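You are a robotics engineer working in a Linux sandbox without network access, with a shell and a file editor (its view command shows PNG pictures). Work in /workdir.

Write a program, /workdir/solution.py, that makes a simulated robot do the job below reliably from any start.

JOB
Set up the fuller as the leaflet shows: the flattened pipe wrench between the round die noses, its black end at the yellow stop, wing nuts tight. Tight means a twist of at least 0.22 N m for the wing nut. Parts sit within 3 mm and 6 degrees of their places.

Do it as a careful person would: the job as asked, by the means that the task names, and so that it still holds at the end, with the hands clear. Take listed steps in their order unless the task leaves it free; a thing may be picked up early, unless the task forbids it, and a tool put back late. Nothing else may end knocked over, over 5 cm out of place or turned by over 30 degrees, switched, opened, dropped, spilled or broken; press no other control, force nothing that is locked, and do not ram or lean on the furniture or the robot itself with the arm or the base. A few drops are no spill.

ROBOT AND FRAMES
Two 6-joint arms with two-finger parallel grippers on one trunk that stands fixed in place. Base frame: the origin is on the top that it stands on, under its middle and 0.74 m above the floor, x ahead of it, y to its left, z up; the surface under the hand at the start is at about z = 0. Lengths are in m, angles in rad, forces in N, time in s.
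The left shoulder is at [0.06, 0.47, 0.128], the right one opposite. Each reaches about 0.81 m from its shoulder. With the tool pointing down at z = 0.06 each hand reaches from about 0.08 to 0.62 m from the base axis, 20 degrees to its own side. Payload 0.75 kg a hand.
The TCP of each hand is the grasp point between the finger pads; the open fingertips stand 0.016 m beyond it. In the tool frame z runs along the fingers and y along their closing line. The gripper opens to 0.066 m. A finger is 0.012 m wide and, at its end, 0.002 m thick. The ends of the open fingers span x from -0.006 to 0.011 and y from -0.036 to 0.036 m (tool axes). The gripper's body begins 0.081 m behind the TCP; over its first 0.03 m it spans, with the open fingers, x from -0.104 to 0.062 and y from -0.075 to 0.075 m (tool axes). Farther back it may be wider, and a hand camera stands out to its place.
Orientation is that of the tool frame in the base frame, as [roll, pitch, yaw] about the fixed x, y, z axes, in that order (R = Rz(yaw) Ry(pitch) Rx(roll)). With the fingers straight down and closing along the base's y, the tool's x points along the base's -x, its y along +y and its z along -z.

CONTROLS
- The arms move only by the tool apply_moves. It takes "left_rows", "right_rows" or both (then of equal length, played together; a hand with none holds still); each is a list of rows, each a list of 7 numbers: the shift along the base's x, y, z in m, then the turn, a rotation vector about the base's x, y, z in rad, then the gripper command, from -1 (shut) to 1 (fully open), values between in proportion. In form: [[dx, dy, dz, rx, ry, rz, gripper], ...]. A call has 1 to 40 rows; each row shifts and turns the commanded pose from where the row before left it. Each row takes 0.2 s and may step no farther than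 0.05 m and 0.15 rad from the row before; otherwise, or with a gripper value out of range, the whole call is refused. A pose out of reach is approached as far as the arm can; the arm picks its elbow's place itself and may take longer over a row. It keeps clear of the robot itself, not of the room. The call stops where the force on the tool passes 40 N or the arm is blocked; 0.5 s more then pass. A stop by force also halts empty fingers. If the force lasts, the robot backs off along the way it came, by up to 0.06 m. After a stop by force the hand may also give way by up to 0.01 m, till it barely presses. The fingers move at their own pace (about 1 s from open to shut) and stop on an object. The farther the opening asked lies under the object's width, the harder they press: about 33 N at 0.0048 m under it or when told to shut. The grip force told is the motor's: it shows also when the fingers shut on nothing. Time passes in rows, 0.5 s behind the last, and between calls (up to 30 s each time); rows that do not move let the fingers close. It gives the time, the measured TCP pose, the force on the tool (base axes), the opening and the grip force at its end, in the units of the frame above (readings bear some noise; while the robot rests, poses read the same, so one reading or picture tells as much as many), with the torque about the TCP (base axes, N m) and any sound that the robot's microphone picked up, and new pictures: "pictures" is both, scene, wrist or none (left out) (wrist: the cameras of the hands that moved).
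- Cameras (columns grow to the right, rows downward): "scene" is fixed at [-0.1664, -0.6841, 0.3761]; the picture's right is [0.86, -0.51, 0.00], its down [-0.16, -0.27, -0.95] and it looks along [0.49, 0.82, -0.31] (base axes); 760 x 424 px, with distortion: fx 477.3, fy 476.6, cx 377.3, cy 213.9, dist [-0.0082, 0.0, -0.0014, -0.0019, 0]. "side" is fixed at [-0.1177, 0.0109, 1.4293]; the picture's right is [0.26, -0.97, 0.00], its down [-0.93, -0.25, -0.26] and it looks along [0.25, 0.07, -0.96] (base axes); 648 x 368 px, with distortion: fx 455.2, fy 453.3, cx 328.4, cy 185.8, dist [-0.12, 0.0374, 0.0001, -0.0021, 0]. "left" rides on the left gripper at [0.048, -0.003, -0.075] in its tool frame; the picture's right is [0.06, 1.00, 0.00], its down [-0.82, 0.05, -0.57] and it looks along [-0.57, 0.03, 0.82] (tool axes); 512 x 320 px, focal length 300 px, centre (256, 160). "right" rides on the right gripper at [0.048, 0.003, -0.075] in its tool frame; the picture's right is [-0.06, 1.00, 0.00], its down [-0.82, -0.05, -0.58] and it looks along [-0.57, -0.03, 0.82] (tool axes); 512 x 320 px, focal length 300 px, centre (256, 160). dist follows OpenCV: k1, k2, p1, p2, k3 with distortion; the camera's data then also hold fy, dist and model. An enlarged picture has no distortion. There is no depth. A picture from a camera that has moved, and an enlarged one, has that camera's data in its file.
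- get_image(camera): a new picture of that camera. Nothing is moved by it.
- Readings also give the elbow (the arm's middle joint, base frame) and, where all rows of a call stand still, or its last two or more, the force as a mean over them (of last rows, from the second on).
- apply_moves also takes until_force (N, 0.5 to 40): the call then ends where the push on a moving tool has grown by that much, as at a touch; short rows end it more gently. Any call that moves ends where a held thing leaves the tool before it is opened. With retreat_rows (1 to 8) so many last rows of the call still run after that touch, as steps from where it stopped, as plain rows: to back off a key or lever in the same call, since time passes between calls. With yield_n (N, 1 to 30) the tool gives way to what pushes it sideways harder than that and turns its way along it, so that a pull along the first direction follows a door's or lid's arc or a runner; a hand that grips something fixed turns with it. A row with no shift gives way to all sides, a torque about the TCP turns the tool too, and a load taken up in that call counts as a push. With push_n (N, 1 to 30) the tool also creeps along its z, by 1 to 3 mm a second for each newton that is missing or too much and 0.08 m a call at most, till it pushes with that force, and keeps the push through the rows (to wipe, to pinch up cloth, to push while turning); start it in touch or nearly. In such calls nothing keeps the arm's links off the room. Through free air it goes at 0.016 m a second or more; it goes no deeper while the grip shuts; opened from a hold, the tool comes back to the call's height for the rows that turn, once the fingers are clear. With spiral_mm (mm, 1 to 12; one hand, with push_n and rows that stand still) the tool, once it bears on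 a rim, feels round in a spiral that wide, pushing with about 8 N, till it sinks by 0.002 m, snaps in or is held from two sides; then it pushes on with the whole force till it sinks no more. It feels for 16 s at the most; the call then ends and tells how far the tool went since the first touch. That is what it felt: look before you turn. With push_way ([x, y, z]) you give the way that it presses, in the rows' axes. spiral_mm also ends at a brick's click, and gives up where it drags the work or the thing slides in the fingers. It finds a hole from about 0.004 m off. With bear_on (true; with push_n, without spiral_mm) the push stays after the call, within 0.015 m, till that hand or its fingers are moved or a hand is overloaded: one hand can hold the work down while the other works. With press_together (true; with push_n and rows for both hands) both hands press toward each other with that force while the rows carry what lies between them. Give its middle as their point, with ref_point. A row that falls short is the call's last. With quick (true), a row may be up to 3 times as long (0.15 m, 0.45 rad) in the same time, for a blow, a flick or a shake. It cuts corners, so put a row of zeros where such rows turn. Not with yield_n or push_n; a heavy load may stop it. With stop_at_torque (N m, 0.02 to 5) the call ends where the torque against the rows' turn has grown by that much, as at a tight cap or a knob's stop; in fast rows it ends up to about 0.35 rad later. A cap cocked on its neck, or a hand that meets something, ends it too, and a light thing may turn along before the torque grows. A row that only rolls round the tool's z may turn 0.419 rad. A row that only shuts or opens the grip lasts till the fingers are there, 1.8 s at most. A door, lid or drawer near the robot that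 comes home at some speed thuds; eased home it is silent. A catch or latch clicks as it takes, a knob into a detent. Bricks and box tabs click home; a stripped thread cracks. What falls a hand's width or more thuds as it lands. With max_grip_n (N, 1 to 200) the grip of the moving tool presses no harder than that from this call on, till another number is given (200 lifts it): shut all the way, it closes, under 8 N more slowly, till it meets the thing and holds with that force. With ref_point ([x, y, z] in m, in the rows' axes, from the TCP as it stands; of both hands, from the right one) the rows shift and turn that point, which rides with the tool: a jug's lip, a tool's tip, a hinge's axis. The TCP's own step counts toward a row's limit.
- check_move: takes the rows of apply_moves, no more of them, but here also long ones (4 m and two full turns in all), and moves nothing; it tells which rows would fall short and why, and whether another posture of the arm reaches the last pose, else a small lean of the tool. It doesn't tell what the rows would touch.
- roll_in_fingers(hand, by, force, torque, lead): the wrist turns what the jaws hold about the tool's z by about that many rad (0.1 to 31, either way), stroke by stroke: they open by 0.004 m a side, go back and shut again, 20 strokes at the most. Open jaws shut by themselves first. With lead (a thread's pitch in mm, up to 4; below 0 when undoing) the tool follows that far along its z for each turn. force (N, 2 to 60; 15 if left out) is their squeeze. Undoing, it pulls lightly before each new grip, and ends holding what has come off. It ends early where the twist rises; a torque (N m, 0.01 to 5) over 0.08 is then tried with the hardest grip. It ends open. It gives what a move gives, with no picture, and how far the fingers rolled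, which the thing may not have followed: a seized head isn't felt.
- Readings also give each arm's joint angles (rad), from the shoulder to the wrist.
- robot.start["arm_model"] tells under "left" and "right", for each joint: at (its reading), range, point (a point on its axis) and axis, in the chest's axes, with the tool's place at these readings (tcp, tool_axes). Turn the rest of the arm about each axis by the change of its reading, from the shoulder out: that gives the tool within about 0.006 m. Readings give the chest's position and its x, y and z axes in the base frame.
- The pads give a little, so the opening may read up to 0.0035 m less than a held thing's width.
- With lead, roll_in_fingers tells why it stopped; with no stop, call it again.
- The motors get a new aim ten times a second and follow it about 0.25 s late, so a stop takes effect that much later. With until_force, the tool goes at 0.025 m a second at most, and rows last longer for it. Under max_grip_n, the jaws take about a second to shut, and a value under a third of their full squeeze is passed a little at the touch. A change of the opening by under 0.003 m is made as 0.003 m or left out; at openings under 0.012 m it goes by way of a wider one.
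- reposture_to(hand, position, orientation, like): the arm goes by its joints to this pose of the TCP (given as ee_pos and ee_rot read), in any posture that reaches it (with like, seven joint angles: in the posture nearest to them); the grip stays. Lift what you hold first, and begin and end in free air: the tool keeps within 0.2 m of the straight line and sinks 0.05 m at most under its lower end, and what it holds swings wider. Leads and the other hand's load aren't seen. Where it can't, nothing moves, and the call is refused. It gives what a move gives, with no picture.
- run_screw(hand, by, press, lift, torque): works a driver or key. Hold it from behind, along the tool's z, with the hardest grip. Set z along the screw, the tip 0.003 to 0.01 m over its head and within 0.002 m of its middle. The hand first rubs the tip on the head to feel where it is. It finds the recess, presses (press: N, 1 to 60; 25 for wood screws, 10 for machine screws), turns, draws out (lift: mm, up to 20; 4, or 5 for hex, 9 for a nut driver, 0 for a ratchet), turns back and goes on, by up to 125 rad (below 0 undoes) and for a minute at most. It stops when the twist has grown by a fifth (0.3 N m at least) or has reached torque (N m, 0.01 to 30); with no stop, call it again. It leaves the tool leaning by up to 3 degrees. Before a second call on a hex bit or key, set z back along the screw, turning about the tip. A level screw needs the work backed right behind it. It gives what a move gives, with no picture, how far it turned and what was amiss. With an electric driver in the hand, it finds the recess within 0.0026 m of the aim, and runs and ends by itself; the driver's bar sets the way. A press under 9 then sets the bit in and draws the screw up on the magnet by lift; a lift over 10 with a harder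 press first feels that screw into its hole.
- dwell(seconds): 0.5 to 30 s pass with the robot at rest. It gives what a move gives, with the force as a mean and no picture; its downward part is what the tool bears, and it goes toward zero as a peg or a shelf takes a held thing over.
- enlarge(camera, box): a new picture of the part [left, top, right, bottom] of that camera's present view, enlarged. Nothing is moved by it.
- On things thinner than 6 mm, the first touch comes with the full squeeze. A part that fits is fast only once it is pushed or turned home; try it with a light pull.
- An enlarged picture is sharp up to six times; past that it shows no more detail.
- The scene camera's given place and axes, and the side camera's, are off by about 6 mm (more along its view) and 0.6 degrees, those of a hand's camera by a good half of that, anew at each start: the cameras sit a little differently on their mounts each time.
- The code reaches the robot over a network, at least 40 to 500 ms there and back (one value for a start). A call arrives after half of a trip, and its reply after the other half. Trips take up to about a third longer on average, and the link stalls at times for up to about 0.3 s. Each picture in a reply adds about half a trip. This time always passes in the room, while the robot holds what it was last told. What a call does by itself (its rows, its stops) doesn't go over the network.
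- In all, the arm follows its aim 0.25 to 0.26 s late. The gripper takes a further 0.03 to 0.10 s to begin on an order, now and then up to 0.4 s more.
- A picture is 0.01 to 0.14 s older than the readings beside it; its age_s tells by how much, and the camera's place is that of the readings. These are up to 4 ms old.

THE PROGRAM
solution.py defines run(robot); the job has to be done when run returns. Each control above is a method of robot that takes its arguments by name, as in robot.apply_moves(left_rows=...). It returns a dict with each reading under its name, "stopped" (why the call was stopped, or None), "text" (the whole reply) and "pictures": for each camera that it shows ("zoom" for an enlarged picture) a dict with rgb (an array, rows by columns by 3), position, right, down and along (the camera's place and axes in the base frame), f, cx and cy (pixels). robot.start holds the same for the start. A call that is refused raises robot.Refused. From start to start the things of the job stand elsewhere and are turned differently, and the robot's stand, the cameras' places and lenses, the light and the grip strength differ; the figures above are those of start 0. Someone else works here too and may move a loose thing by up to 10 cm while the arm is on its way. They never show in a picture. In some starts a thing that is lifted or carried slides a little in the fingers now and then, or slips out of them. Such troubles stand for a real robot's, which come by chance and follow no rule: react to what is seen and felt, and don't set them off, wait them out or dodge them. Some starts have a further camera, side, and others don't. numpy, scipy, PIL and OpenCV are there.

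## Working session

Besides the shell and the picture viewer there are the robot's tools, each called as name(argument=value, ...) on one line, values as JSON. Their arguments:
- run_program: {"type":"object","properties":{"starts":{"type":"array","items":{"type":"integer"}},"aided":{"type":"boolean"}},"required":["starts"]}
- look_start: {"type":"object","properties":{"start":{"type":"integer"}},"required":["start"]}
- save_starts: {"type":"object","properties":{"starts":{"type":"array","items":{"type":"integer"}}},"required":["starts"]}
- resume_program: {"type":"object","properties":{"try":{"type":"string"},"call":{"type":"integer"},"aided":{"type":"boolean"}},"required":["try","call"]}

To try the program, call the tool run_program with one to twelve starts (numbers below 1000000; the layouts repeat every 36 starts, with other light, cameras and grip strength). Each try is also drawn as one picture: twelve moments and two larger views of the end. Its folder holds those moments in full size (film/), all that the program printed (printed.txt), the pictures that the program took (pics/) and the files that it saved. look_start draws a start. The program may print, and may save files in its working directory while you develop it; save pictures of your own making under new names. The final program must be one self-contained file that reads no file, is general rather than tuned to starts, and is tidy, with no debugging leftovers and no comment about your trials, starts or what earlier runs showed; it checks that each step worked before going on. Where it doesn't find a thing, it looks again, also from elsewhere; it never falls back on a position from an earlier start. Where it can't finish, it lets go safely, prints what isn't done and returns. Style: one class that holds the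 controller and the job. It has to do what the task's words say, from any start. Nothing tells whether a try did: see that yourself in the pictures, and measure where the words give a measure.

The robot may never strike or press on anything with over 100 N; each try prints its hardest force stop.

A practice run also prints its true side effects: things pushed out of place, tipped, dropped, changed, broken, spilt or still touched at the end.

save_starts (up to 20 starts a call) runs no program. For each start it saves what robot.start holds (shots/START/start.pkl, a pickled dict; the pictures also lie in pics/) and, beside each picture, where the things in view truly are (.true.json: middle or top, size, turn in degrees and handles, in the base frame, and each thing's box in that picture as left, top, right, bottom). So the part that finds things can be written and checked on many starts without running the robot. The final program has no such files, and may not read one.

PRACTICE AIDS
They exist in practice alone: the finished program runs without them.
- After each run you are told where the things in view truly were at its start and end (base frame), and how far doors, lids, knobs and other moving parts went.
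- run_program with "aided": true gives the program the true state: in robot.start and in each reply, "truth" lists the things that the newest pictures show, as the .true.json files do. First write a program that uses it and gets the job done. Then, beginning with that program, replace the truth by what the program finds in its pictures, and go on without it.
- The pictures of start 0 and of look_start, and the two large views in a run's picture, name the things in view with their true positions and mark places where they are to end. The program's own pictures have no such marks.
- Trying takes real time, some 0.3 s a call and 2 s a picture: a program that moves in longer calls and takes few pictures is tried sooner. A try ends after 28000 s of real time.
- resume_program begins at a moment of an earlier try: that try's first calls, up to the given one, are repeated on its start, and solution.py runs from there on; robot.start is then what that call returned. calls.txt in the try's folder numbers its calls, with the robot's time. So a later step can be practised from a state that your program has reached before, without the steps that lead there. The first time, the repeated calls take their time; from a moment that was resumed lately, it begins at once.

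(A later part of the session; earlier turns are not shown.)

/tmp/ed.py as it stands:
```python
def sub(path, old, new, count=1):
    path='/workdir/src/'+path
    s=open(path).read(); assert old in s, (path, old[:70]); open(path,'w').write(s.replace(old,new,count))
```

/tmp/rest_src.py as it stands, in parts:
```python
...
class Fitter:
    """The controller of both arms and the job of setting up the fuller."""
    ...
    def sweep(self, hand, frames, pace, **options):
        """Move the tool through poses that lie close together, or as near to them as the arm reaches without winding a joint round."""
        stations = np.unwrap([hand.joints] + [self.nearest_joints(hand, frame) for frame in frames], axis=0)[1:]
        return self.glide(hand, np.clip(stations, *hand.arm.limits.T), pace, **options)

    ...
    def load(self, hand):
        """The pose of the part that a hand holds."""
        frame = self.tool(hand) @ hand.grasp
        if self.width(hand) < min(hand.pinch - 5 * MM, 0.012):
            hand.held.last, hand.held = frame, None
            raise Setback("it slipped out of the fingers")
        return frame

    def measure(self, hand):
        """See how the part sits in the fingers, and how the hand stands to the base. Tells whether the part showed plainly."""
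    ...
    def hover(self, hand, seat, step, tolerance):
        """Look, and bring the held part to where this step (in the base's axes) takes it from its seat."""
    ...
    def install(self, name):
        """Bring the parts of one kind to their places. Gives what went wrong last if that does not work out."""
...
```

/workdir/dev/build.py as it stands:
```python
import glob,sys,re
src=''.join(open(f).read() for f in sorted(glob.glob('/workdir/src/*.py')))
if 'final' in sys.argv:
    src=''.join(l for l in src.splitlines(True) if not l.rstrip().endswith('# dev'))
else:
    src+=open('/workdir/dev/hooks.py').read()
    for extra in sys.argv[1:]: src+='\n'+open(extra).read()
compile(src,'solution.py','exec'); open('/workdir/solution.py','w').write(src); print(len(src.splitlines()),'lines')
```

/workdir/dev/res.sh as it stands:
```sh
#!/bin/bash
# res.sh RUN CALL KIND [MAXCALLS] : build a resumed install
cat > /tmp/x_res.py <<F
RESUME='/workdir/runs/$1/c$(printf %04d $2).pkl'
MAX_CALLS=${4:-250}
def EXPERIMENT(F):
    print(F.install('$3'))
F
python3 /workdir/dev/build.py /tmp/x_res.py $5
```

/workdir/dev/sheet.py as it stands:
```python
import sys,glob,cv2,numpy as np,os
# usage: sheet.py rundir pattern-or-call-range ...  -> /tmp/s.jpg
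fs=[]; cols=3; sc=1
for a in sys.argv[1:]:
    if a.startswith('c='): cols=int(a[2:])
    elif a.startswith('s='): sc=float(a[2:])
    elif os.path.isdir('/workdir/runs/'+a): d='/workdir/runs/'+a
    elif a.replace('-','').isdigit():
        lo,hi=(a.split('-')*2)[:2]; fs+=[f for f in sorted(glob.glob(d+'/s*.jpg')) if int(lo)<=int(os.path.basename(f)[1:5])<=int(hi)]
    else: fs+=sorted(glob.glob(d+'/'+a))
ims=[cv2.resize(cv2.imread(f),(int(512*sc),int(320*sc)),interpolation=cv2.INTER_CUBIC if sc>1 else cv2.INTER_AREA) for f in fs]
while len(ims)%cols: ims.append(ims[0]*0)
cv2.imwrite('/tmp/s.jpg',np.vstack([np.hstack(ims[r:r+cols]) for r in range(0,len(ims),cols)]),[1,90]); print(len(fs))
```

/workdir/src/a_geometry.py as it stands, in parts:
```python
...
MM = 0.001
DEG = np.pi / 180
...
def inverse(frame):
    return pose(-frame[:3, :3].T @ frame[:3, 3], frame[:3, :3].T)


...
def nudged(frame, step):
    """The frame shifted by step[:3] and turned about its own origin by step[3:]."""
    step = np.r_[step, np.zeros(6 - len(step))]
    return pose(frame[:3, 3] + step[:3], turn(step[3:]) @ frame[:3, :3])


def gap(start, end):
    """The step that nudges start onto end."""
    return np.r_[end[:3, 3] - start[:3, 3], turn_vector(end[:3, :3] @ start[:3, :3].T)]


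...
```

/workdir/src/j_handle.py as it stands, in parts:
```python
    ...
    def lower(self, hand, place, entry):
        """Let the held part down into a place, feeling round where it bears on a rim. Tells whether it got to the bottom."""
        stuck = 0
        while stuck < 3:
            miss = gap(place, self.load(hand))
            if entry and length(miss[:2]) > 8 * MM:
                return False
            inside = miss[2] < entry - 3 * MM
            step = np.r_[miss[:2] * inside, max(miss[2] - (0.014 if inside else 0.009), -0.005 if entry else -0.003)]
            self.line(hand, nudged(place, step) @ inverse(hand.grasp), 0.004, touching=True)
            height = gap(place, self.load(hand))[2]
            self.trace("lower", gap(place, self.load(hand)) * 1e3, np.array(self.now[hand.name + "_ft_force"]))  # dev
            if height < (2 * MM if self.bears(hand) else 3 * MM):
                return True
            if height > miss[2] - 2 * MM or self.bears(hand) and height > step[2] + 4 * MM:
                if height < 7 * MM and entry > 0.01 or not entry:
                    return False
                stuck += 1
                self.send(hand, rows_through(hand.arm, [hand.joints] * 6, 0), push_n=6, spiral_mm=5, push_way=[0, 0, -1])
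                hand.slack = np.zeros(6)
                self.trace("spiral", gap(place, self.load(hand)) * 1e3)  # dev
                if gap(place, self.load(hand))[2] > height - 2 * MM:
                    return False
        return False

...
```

```bash
cd /workdir; cat src/b_models.py | sed -n 1,101p; cat src/d_arm.py | sed -n 1,102p
```

```text
# ---------------------------------------------------------------- the things, in mm, upright on z = 0

BLUE, YELLOW, GREEN, RED, BRASS, BLACK, STEEL, WOOD, PAPER = range(9)
BOTH = (1, -1)
STUD_Y, FRONT_POCKET_X = 75, -100
LEAFLET_PROFILE, LEAFLET_HALF_WIDTH = [(-96, 0), (37, 265), (96, 0)], 210


def base_shape():
    solids = [block((-34.4, 59.4), (-124.7, 124.7), (0, 12), BLUE), block((-127.2, -34.4), (-35, 35), (0, 12), BLUE),
              block((46.5, 55.3), (-21.7, 21.7), (12, 60.7), YELLOW)]
    solids += collar(0, (7.6, 22.6), (15.7, 30.7), (12, 24.2), BLUE)
    solids += collar(FRONT_POCKET_X, (12.6, 16.6), (18.7, 22.7), (12, 24.2), BLUE)
    for side in BOTH:
        solids += [post(0, side * STUD_Y, [(6, 12), (6, 77.2)], STEEL, 16), post(0, side * STUD_Y, [(4.7, 77.2), (4.7, 92.3)], STEEL, 16)]
        solids += [post(x, side * 110, [(6.3, 12), (6.3, 16.2)], STEEL, 6) for x in (-20, 44.8)]
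    return shape(solids, spacing=4)


def rack_shape(round_dies=()):
    """The rack with its two flat dies, and with those round ones that are given with their poses."""
    solids = [block((-54.7, 54.7), (-75, 75), (0, 16.8), WOOD)]
    solids += [solid(carry(frame, model.solids[0].points) / MM, BLACK) for model, frame in round_dies]
    solids += [block((-12, 12), (75 * side, 97 * side), (0, 3), BLACK) for side in BOTH]
    solids += [block((28, 42), (18, 62), (16.8, 68), STEEL), block((-42, -28), (-62, -18), (16.8, 38), STEEL)]
    return shape(solids, spacing=4)


def die_shape(height, nose_up):
    profile = [(7, 0), (-7, 0)] + [(7 * np.cos(a), height - 7 + 7 * np.sin(a)) for a in np.linspace(0, np.pi, 11)]
    return shape([solid([(x, 22 * side, z if nose_up else height - z) for x, z in profile for side in BOTH], BLACK)])


def rest_shape():
    solids = [block((-12, 12), (-16, 16), (0, 14), GREEN), block((-6.8, 6.8), (-7.8, 7.8), (14, 26.3), GREEN),
              block((-7, 7), (-21, 21), (26.3, 34), GREEN)]
    ear = [(13.5, 34), (21, 34), (21, 46), (17, 46), (13.5, 41)]
    return shape(solids + [solid([(x, side * y, z) for x in (7, -7) for y, z in ear], GREEN) for side in BOTH])


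def wrench_shape():
    """The black end points to -x and the loop to +y."""
    def stretch(sections, paint):
        return solid([(x, side * half, z) for x, half, zs in sections for side in BOTH for z in zs], paint)
    solids = [stretch([(-108.5, 15, (0, 4.5)), (-29, 15, (0, 4.5))], BLACK), stretch([(-29, 15, (0, 4.5)), (17, 11.7, (0, 14))], BLACK),
              block((17, 59), (-12, 12), (0, 14), RED), block((59, 100), (-13, 13), (0, 16), RED),
              block((100, 109), (-13, 13), (0, 16), STEEL), block((66, 74), (13, 35), (0, 16), RED),
              block((88, 96), (13, 35), (0, 16), RED), block((74, 88), (30, 35), (0, 16), RED)]
    return shape(solids, spacing=3)


def sleeve_shape():
    return shape([post(0, 0, [(11, 0), (11, 54)], STEEL)], [(0, 0, 54, 6.6, 1), (0, 0, 0, 6.6, -1)])


def guide_shape():
    solids = collar(0, (7.6, 22.6), (17, 90), (0, 12), BLUE) + collar(0, (7.6, 22.6), (12.8, 27.8), (12, 26), BLUE)
    return shape(solids, [(0, side * STUD_Y, z, 6.6, facing) for side in BOTH for z, facing in ((12, 1), (0, -1))], spacing=3)


def nut_shape():
    wing = [(7.3, 1.8), (16, 5.9), (22, 14), (21.9, 20), (19, 24), (14, 24), (7.5, 12.3)]
    wings = [solid([(side * x, y, z) for x, z in wing for y in (2.2, -2.2)], BRASS) for side in BOTH]
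    return shape([post(0, 0, [(10.2, 0), (10.2, 11.7)], BRASS)] + wings, [(0, 0, 11.7, 5.5, 1), (0, 0, 0, 5.5, -1)], spacing=1.5)


def leaflet_shape():
    return shape([solid([(x, side * LEAFLET_HALF_WIDTH, z) for x, z in LEAFLET_PROFILE for side in BOTH], PAPER)], spacing=9)


def robot_shape():
    """The feet of both arms, and the mast that leans back between them."""
    solids = [post(50, 470 * side, [(105, 0), (105, 22), (70, 80)], BLACK, 12) for side in BOTH]
    solids += [block((-150, 0), (415 * side, 525 * side), (0, 75), BLACK) for side in BOTH]
    mast = [(x + u, v, z) for x, z in ((0, 50), (-190, 500)) for u, v in circle(28, 8)]
    return shape(solids + [post(0, 0, [(50, 0), (50, 35), (38, 80)], BLACK, 12), solid(mast, BLACK)], spacing=9)


def wall_points():
    """The boards behind the bench and at its left end, and the odds and ends in its back corners, as they stand to the base."""
    foot = [(465, y) for y in range(-700, 700, 30)] + [(x, 700) for x in range(-350, 465, 30)]
    corners = [(x, side * y, z) for x in range(285, 465, 30) for y in range(430, 640, 30) for side in BOTH for z in (15, 45)]
    return np.array([(x, y, z) for x, y in foot for z in range(15, 450, 30)] + corners) * MM


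# A finger in the tool frame, on the +y side of a shut gripper: its tapering body and the knuckle above it.
FINGER = [np.array([(8.6, 0, 16), (8.6, 2, 16), (-1.2, 0, 16), (-1.2, 2, 16),
                    (21.5, 6.3, -48), (21.5, 29.8, -48), (-24.6, 6.3, -48), (-24.6, 29.8, -48)]) * MM,
          np.array(list(itertools.product((4, 27.3), (5.5, 36), (-47, -56)))) * MM]
# The three straight edges that make its outline in the hand camera's picture.
FINGER_LINES = np.array([[(8.64, 1.9, 16), (17.9, 21.9, -30)], [(-1.19, -0.09, 16), (8.64, -0.09, 16)],
                         [(-17.97, 4.6, -30), (-1.19, -0.09, 16)]]) * MM

# The gripper's rail, its finger carriers, the camera, the bracket on the other side, and the wrist, in the tool frame.
HAND = [block((-42, 30), (-77, 77), (-110, -76), BLACK), block((-24, 24), (-62, 62), (-76, -56), BLACK),
        block((25, 63), (-18, 18), (-98, -66), BLACK), block((-118, -42), (-28, 28), (-145, -92), BLACK),
        block((-52, 45), (-52, 52), (-255, -110), BLACK)]
FINGER_SOLIDS = [solid(points / MM, BLACK) for points in FINGER]
PAD = np.array([3.7, 0, 12]) * MM


# ---------------------------------------------------------------- an arm's geometry

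JOINTS = [0, 1, 3, 4, 5, 6]
OPEN = 0.066
# Beyond these angles the controller holds that the arm would meet the robot's body, or the arm is too straight to steer.
WAIST_LIMIT, ELBOW_LIMITS = 1.338, (0.3, 2.82)
DOWN = np.diag([-1.0, 1.0, -1.0])


def angle_about(axis, start, end):
    return np.arctan2(axis @ skew(start) @ end, start @ end - (axis @ start) * (axis @ end))


def forward(arm, joints):
    """The tool's pose, and for each joint its axis and a point on it."""
    moved, axes, points = np.eye(4), [], []
    for axis, point, angle in zip(arm.axes, arm.points, joints):
        axes.append(moved[:3, :3] @ axis)
        points.append(carry(moved, point))
        rotation = turn(axis * angle)
        moved = moved @ pose(point - rotation @ point, rotation)
    return moved @ arm.tool, np.array(axes), np.array(points)


def arm_of(model, chest):
    """The arm with all its joints at zero."""
    u, _, v = np.linalg.svd(np.transpose(model["tool_axes"]))
    arm = Record(axes=unit(np.array(model["axis"])[JOINTS]), points=np.array(model["point"])[JOINTS] + chest,
                 tool=pose(np.add(model["tcp"], chest), u @ v))
    tool, axes, points = forward(arm, -np.array(model["at"])[JOINTS])
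    limits = np.array(model["range"])[JOINTS] + (0.1, -0.1)
    limits[0], limits[2] = (-WAIST_LIMIT, WAIST_LIMIT), ELBOW_LIMITS
    return Record(axes=axes, points=points, tool=tool, limits=limits, wrist=carry(inverse(tool), points[4]))


def backward(arm, tool):
    """The joint angles, elbow up, that bring the tool to a pose; out of reach the elbow comes out straight."""
    axes, (_, shoulder, elbow, _, wrist, _) = arm.axes, arm.points
    reach = carry(tool, arm.wrist) - shoulder
    waist = angle_about(axes[0], wrist - shoulder, reach)
    upper, lower = elbow - shoulder, wrist - elbow
    cosine = (reach @ reach - upper @ upper - lower @ lower) / (2 * length(upper) * length(lower))
    bend = np.arccos(np.clip(cosine, -1, 1)) - angle_about(axes[2], upper, lower)
    lift = angle_about(axes[1], upper + turn(axes[2] * bend) @ lower, turn(-axes[0] * waist) @ reach)
    rest = turn(-axes[2] * bend) @ turn(-axes[1] * lift) @ turn(-axes[0] * waist) @ tool[:3, :3] @ arm.tool[:3, :3].T
    pointing = rest @ axes[5]
    twist = angle_about(axes[3], skew(axes[4]) @ axes[5], pointing)
    pitch = angle_about(axes[4], axes[5], turn(-axes[3] * twist) @ pointing)
    roll = angle_about(axes[5], axes[4], turn(-axes[4] * pitch) @ turn(-axes[3] * twist) @ rest @ axes[4])
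    return np.array([waist, lift, bend, twist, pitch, roll])


def twists(axes, points, at):
    """The step of a frame at a point for a turn about each of the axes."""
    return np.r_[np.cross(axes, at - points).T, axes.T]


def sag(joints):
    """How far the joints' aims lie from where gravity lets them come to rest."""
    radius = 0.306 * np.sin(joints[1] + 0.197) + 0.3 * np.sin(joints[1] + joints[2])
    return np.array([0, -0.045 * radius, -0.007, 0, -0.003, 0])


def drawn_in(arm, frame, reach):
    """The frame, shifted level toward the shoulder until the wrist is within this distance of it."""
    offset = carry(frame, arm.wrist) - arm.points[1]
    excess = length(offset[:2]) - np.sqrt(max(reach ** 2 - offset[2] ** 2, 0.04))
    return nudged(frame, -unit(offset[:2]) * max(excess, 0))


def in_steps(arm, corners, shift, angle):
    """Joint angles along straight lines through the corners, no farther apart than this shift and angle of the tool."""
    result = [corners[0]]
    for start, end in zip(corners, corners[1:]):
        frames = [forward(arm, joints)[0] for joints in np.linspace(start, end, 5)]
        steps = np.array([gap(*pair) for pair in zip(frames, frames[1:])])
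        count = 4 * max(np.linalg.norm(steps[:, :3], axis=1).max() / shift, np.linalg.norm(steps[:, 3:], axis=1).max() / angle)
        result += list(np.linspace(start, end, int(count) + 2)[1:])
    return result


def rows_through(arm, stations, opening):
    frames = [forward(arm, joints)[0] for joints in stations]
    return [[*gap(*pair).tolist(), float(np.clip(2 * opening / OPEN - 1, -1, 1))] for pair in zip(frames, frames[1:])]


def clearance(frame, opening, obstacles, load=None, shut=None):
    """How clear of the table and the obstacles the hand is at a pose, with a load (model, pose in the tool frame),
    or with its fingers anywhere between shut and this opening."""
    local = carry(inverse(frame), obstacles[:, :3])
    near = (abs(local) < (0.17, 0.14, 0.3)).all(axis=1) & (local[:, 2] < (0.17 if load else 0.05))
    local, leeway = local[near], obstacles[near, 3]
    nearest_half = np.clip(abs(local[:, 1]) - 5.3 * MM + 0.27 * local[:, 2], (shut or opening) / 2, opening / 2)
    mirrored = np.c_[local[:, 0], abs(local[:, 1]) - nearest_half, local[:, 2]]
    gaps = np.minimum(distance_to(HAND, local), distance_to(FINGER_SOLIDS, mirrored))
    corners = [piece.points for piece in HAND] + [finger_points(FINGER[0], side, opening) for side in BOTH]
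    if load:
        gaps = np.minimum(gaps, distance_to(load[0].solids, carry(inverse(load[1]), local)))
        corners.append(carry(load[1], load[0].corners))
    return min((gaps * leeway).min(initial=1), 3 * carry(frame, np.vstack(corners))[:, 2].min())
```

```bash
cd /workdir; cat > /tmp/x_res.py <<'F'
RESUME='/workdir/runs/041_start216/c0844.pkl'
MAX_CALLS=90
def cf(self, hand, seat):
    def step(aside, depth, cock):
        return np.r_[0, hand.side * aside * MM, hand.held.kind.entry - depth * MM, -hand.side * cock * DEG, 0, 0]
    for depth in (-12, -6):
        self.hover(hand, seat, step(-2.5, depth, 7), 1.2 * MM)
    self.trace("joints", hand.joints*1e3)
    for stage in ((-2.5, 1.5, 7), (2.5, 2, 7), (2, 7, 6), (0.5, 10, 2), (0, 14, 0)):
        self.sweep(hand, [self.base.frame @ nudged(seat, step(*stage)) @ inverse(hand.grasp)], 0.002, touching=True)
        self.trace("STAGE", stage, gap(self.base.frame @ seat, self.load(hand)) * 1e3, np.array(self.now[hand.name + "_ft_force"]), "slack", hand.slack*1e3)
        self.measure(hand)
        self.trace("  seen", gap(self.base.frame @ seat, self.load(hand)) * 1e3)
    raise KeyboardInterrupt
Fitter.corner_first = cf
def EXPERIMENT(F):
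    print(F.install('long die'))
F
python3 dev/build.py /tmp/x_res.py
```

```text
1926 lines
```

resume_program(try="041_start216", call=844)

```text
start 216: the program ran to its end; ended at 1217 s after 40 calls; force stops 0; side effects: die top is still touched; picture: runs/044_start216/film.png
truly, at the start (base frame, m): short round-nosed die middle [0.3, -0.15, 0.021], turned -90.0 degrees; stock rest middle [0.381, 0.301, 0.023], turned -128.0 degrees; flattened pipe wrench middle [0.28, 0.525, 0.008], turned 69.0 degrees; die guide middle [0.302, 0.399, 0.013], turned 1.0 degrees; long round-nosed die middle [0.37, -0.23, 0.036], turned -90.0 degrees; spacer sleeve middle [0.092, 0.064, 0.027], turned 73.0 degrees; spacer sleeve middle [0.202, 0.048, 0.027], turned 167.0 degrees; wing nut middle [0.151, -0.098, 0.012], turned -108.0 degrees; wing nut middle [0.088, -0.249, 0.012], turned 37.0 degrees; long flat die middle [0.37, -0.15, 0.036], turned -90.0 degrees; short flat die middle [0.3, -0.23, 0.021], turned -90.0 degrees; leaflet middle [0.592, 0.094, 0.133], turned -70.0 degrees
truly, at the end (base frame, m): short round-nosed die middle [0.33, 0.129, 0.029], turned 90.0 degrees; stock rest middle [0.23, 0.13, 0.035], turned -90.0 degrees; flattened pipe wrench middle [0.267, 0.12, 0.054], turned -90.0 degrees; die guide middle [0.331, 0.129, 0.079], turned 90.0 degrees; long round-nosed die middle [0.33, 0.131, 0.123], turned 89.0 degrees; spacer sleeve middle [0.329, 0.055, 0.039], turned -89.0 degrees; spacer sleeve middle [0.33, 0.206, 0.039], turned -164.0 degrees; wing nut middle [0.33, 0.055, 0.09], turned -32.0 degrees; wing nut middle [0.33, 0.205, 0.09], turned 147.0 degrees; leaflet middle [0.592, 0.094, 0.133], turned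 -70.0 degrees; long flat die middle [0.37, -0.15, 0.036], turned -90.0 degrees; short flat die middle [0.3, -0.23, 0.021], turned -90.0 degrees
```

```bash
cd /workdir; cat runs/044*/trace.txt | cut -c1-190 | tail -32; python3 dev/sheet.py 044_start216 28-40 c=3 s=1
```

```text
15 1177s   sight long die p0.87 0.69 [-0.2 -0.2  0.4  0.1  0.4  0.2]
16 1179s grip long die [-0.3 -0.1  0.5 -0.7  2.   0.8] 13.70 14.00
18 1181s   held long die 0.77 0.79 0.77 [-0.  -0.   0.2 -0.2 -1.6 -0.2]
18 1181s   base False 0.00 [0. 0. 0. 0. 0. 0.]
23 1194s   held long die 0.66 0.67 0.66 [-0.1  0.   0.   0.1 -0.1 -0.3]
23 1194s   base True 0.72 [-0.4 -0.3 -0.2 -2.6  0.6  1.6]
23 1194s hover [-2.6 -0.7 59.5 -9.2 12.2 13. ]
28 1200s   held long die 0.66 0.66 0.66 [-0.  -0.   0.1 -0.1 -0.9  0.5]
28 1200s   base True 0.69 [-0.4  0.2 -0.2 -0.2  0.8  0.5]
28 1200s hover [ -2.2   3.   50.9 118.8   0.4   5.2]
30 1202s joints [1001.5  586.6 1147.3  649.6  759.5 2261.1]
31 1204s STAGE (-2.5, 1.5, 7) [  0.3   1.8  38.9 130.2   1.3  -6.6] [ 3.   2.8 -1.5] slack [ 6.2 16.1 -8.  -8.6 10.8  0.2]
32 1204s   held long die 0.71 0.71 0.71 [ 0.   0.   0.  -0.1  0.2 -0.5]
32 1204s   base True 0.72 [-0.3  0.  -0.2 -0.7  0.7  0.6]
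32 1204s   seen [ -0.5   1.5  38.1 125.6   1.4  -2.3]
33 1206s STAGE (2.5, 2, 7) [  1.   -1.2  34.8 128.8   2.9  -8.5] [ 8.5 15.4 -3.4] slack [ -5.  -11.6   1.1  -8.2  12.8  -2.2]
34 1207s   held long die 0.76 0.77 0.76 [-0.1  0.   0.1 -0.5 -0.5  0.5]
34 1207s   base True 0.70 [-0.2  0.1 -0.   0.2  0.4  0.2]
34 1207s   seen [  0.7  -1.1  34.8 128.4   3.3  -8.9]
35 1209s STAGE (2, 7, 6) [ -0.6  -1.5  38.  116.6   1.3 -10.1] [ -7.1 -11.5  -3.3] slack [  3.5  20.4 -13.9  -6.1  10.1  -3. ]
36 1209s   held long die 0.76 0.76 0.76 [-0.  -0.   0.   0.2 -0.1 -0.3]
36 1209s   base True 0.73 [-0.  -0.  -0.1 -0.1  0.1  0.2]
36 1209s   seen [ -0.5  -1.5  38.5 115.4   1.4  -8.6]
37 1213s STAGE (0.5, 10, 2) [ 1.1 -0.2 36.5 55.9 -2.5 -8.9] [ -8.6 -12.7  -3.7] slack [  7.5  26.2 -23.7 -15.8  19.3  11. ]
38 1213s   held long die 0.69 0.69 0.69 [-0.   0.   0.1  0.2 -0.3 -0.3]
38 1213s   base True 0.69 [-0.1  0.1 -0.1  0.1  0.1  0. ]
38 1213s   seen [ 1.2 -0.  36.3 55.7 -3.9 -7.8]
39 1216s STAGE (0, 14, 0) [  1.    1.6  36.9  28.2  -6.  -14. ] [ -7.  -13.7  -2.4] slack [  5.   32.9 -24.2 -10.4  24.9   1.5]
40 1217s   held long die 0.73 0.73 0.73 [-0.   0.   0.  -0.1 -0.  -0. ]
40 1217s   base True 0.71 [ 0.1 -0.1 -0.3 -0.4 -0.3  0.4]
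40 1217s   seen [  1.2   1.6  36.6  26.8  -6.4 -13.6]
40 1217s END cpu 5.43
12
```

View /tmp/s.jpg

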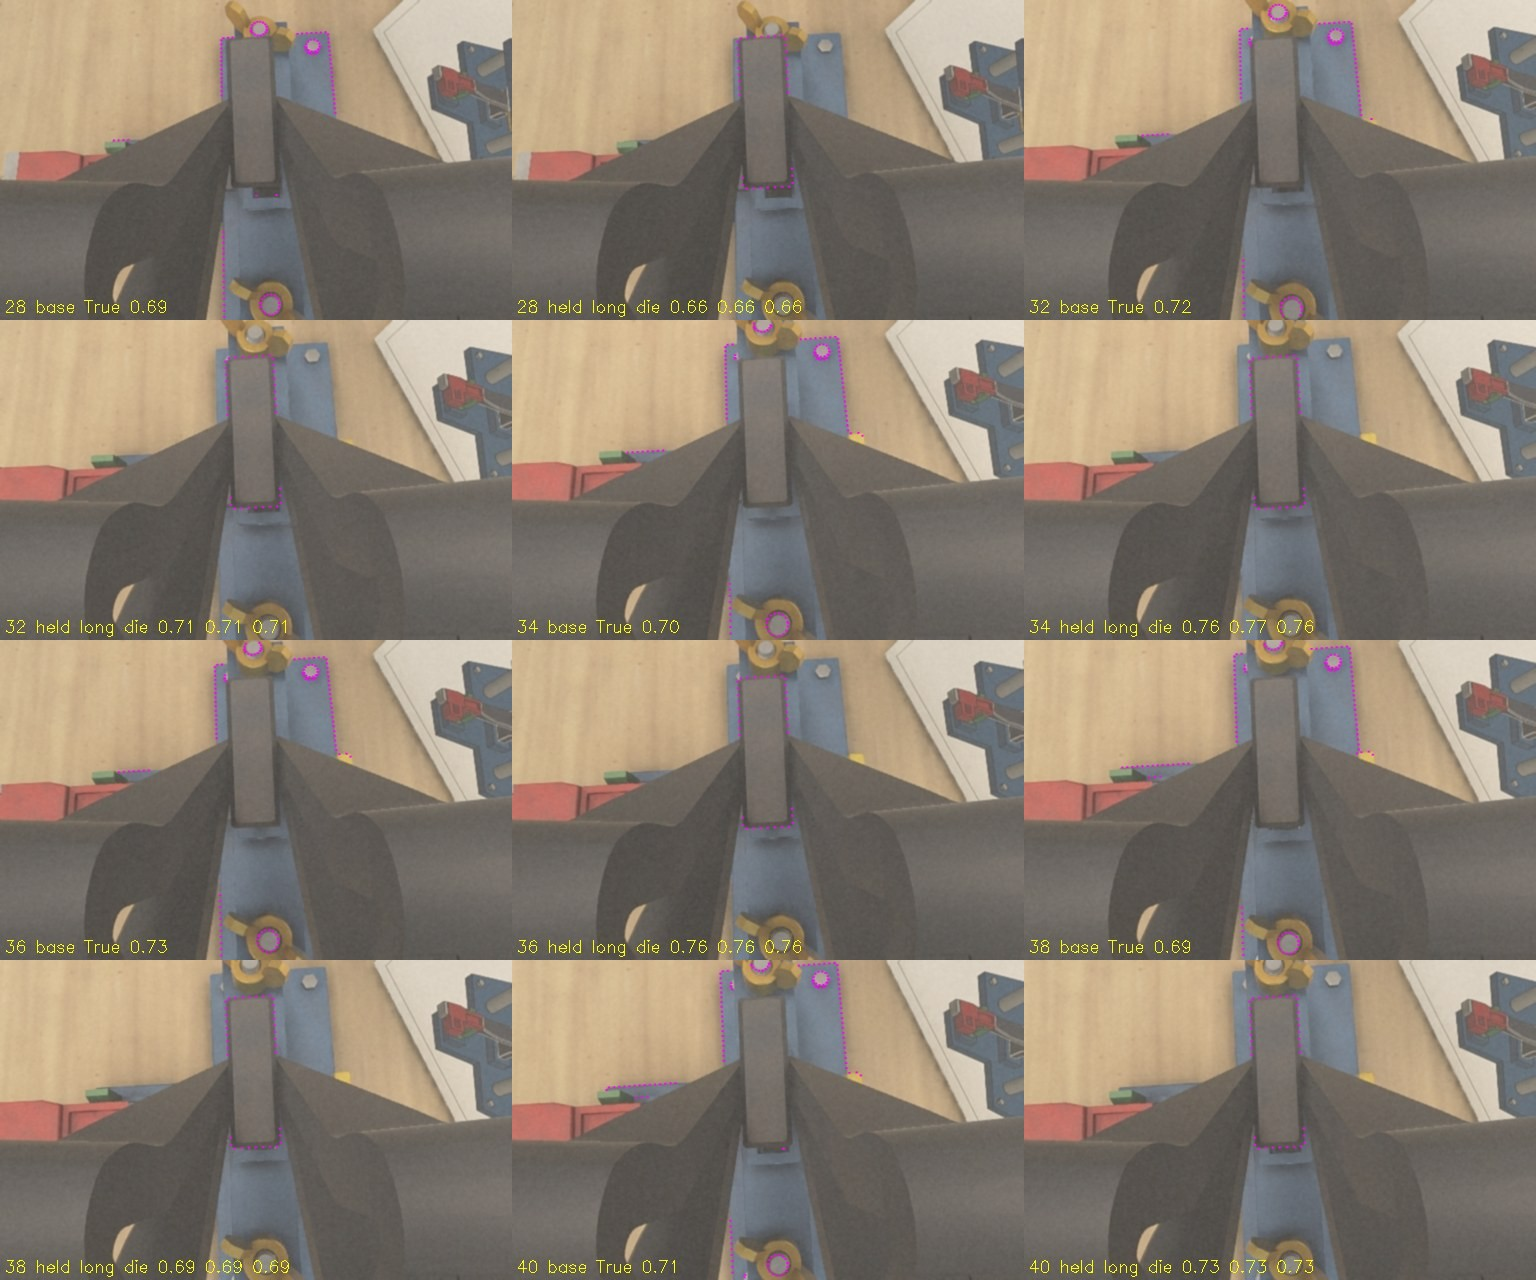

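```bash
cd /workdir; python3 - <<'E'
exec(open('/tmp/ed.py').read())
sub('j_handle.py', "((-2.5, 1.5, 7), (2.5, 2, 7), (2, 7, 6), (0.5, 10, 2), (0, 14, 0))", "((-2.5, 1.5, 7), (2.5, 2, 7), (2.5, 10, 6.5), (2.5, 16, 4), (2, 20, 2), (1, 24, 0))")
E
dev/res.sh 041_start216 844 "long die" 120
```

```text
1913 lines
```

resume_program(try="041_start216", call=844)

```text
start 216: the program ran to its end; ended at 1245 s after 58 calls; force stops 0; side effects: none; picture: runs/045_start216/film.png
truly, at the start (base frame, m): short round-nosed die middle [0.3, -0.15, 0.021], turned -90.0 degrees; stock rest middle [0.381, 0.301, 0.023], turned -128.0 degrees; flattened pipe wrench middle [0.28, 0.525, 0.008], turned 69.0 degrees; die guide middle [0.302, 0.399, 0.013], turned 1.0 degrees; long round-nosed die middle [0.37, -0.23, 0.036], turned -90.0 degrees; spacer sleeve middle [0.092, 0.064, 0.027], turned 73.0 degrees; spacer sleeve middle [0.202, 0.048, 0.027], turned 167.0 degrees; wing nut middle [0.151, -0.098, 0.012], turned -108.0 degrees; wing nut middle [0.088, -0.249, 0.012], turned 37.0 degrees; long flat die middle [0.37, -0.15, 0.036], turned -90.0 degrees; short flat die middle [0.3, -0.23, 0.021], turned -90.0 degrees; leaflet middle [0.592, 0.094, 0.133], turned -70.0 degrees
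truly, at the end (base frame, m): short round-nosed die middle [0.33, 0.129, 0.029], turned 90.0 degrees; stock rest middle [0.23, 0.13, 0.035], turned -90.0 degrees; flattened pipe wrench middle [0.267, 0.12, 0.054], turned -90.0 degrees; die guide middle [0.331, 0.129, 0.079], turned 90.0 degrees; long round-nosed die middle [0.331, 0.13, 0.085], turned 90.0 degrees; spacer sleeve middle [0.329, 0.055, 0.039], turned -89.0 degrees; spacer sleeve middle [0.33, 0.206, 0.039], turned -164.0 degrees; wing nut middle [0.33, 0.055, 0.09], turned -32.0 degrees; wing nut middle [0.33, 0.205, 0.09], turned 147.0 degrees; leaflet middle [0.592, 0.094, 0.133], turned -70.0 degrees; short flat die middle [0.3, -0.23, 0.021], turned -90.0 degrees; long flat die middle [0.37, -0.15, 0.036], turned -90.0 degrees
None
```

```bash
cd /workdir; cat runs/045*/trace.txt | cut -c1-190 | grep -v "base\|sight" | tail -32
```

```text
0 1162s CHECKPOINT long die
5 1166s LEG long die right 7.40 True 14.00 40.00 start 0.89 lean 0 
16 1179s grip long die [ 0.1 -0.1  0.3  0.4  0.   1.1] 13.70 14.00
18 1181s   held long die 0.76 0.78 0.76 [-0.4 -0.   0.2  0.1 -1.8 -0.4]
23 1194s   held long die 0.65 0.66 0.65 [-0.2  0.   0.1 -0.4 -0.5  0.7]
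23 1194s hover [-2.9 -0.3 65.  -7.2  7.2 15.2]
28 1200s   held long die 0.65 0.65 0.65 [-0.  -0.   0.1 -0.  -0.6  0.2]
28 1200s hover [ -1.3   3.4  53.3 120.4  -4.7   1.7]
33 1210s cocked [ 1.4 -0.9 19.1  4.9 -1.8 -6.8] [ -8.9 -16.8  -4.3]
34 1211s lower [ 2.  -0.3 12.  13.8 -3.2 -2.8] [0.5 0.4 2.5]
35 1212s lower [ 2.1 -0.3  7.1 13.7 -3.1 -0.4] [ 1.3 -1.4  2.4]
36 1214s lower [ 2.1 -0.3  5.5 11.7 -4.5  0.4] [-1.1 -6.1  5.8]
36 1214s RETRY
38 1217s   held long die 0.66 0.67 0.66 [-0.2  0.   0.1 -0.3 -1.3  0.9]
38 1217s hover [  3.    1.1  46.    7.4   7.  -10. ]
41 1220s   held long die 0.62 0.55 0.62 [-0.1  0.   0.  -0.  -0.8 -0.2]
41 1220s hover [ -0.3   1.7  51.  125.1   4.6   0.4]
46 1230s cocked [ 0.7 -1.8 13.9  7.1 -0.4  0. ] [ -6.5 -12.7  -4.6]
47 1231s lower [ 1.6 -0.8 -0.2  5.3 -4.  -1.9] [ 0.8 -0.3  1.6]
47 1231s seated [ 1.6 -0.8 -0.2  5.3 -4.  -1.9]
51 1235s   SITS long die 0.30 0.68 SLID off 3.0 0.68 [  0.6  -2.2  -2.3 -47.5  16.1  -0.5]
58 1245s   SITS long die 0.43 0.39 off 0.5 0.43 [ 0.1  0.  -0.3 -2.   8.1  1.5]
58 1245s CHECKPOINT long die
58 1245s END cpu 5.34
```

```bash
cd /workdir; python3 - <<'E'
exec(open('/tmp/ed.py').read())
sub('j_handle.py', """                if height < 7 * MM and entry > 0.01 or not entry:
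                    return False
""", """                if height < 7 * MM and entry > 0.01 or not entry:
                    return entry > 0.03
""")
sub('j_handle.py', '''feeling round where it bears on a rim. Tells whether it got to the bottom."""''', '''feeling round where it bears on a rim.
        Tells whether it got to the bottom, or so far down a long guide that it slides home by itself."""''')
E
cp -r src /tmp/src_bak9; python3 dev/build.py
```

```text
1909 lines
```

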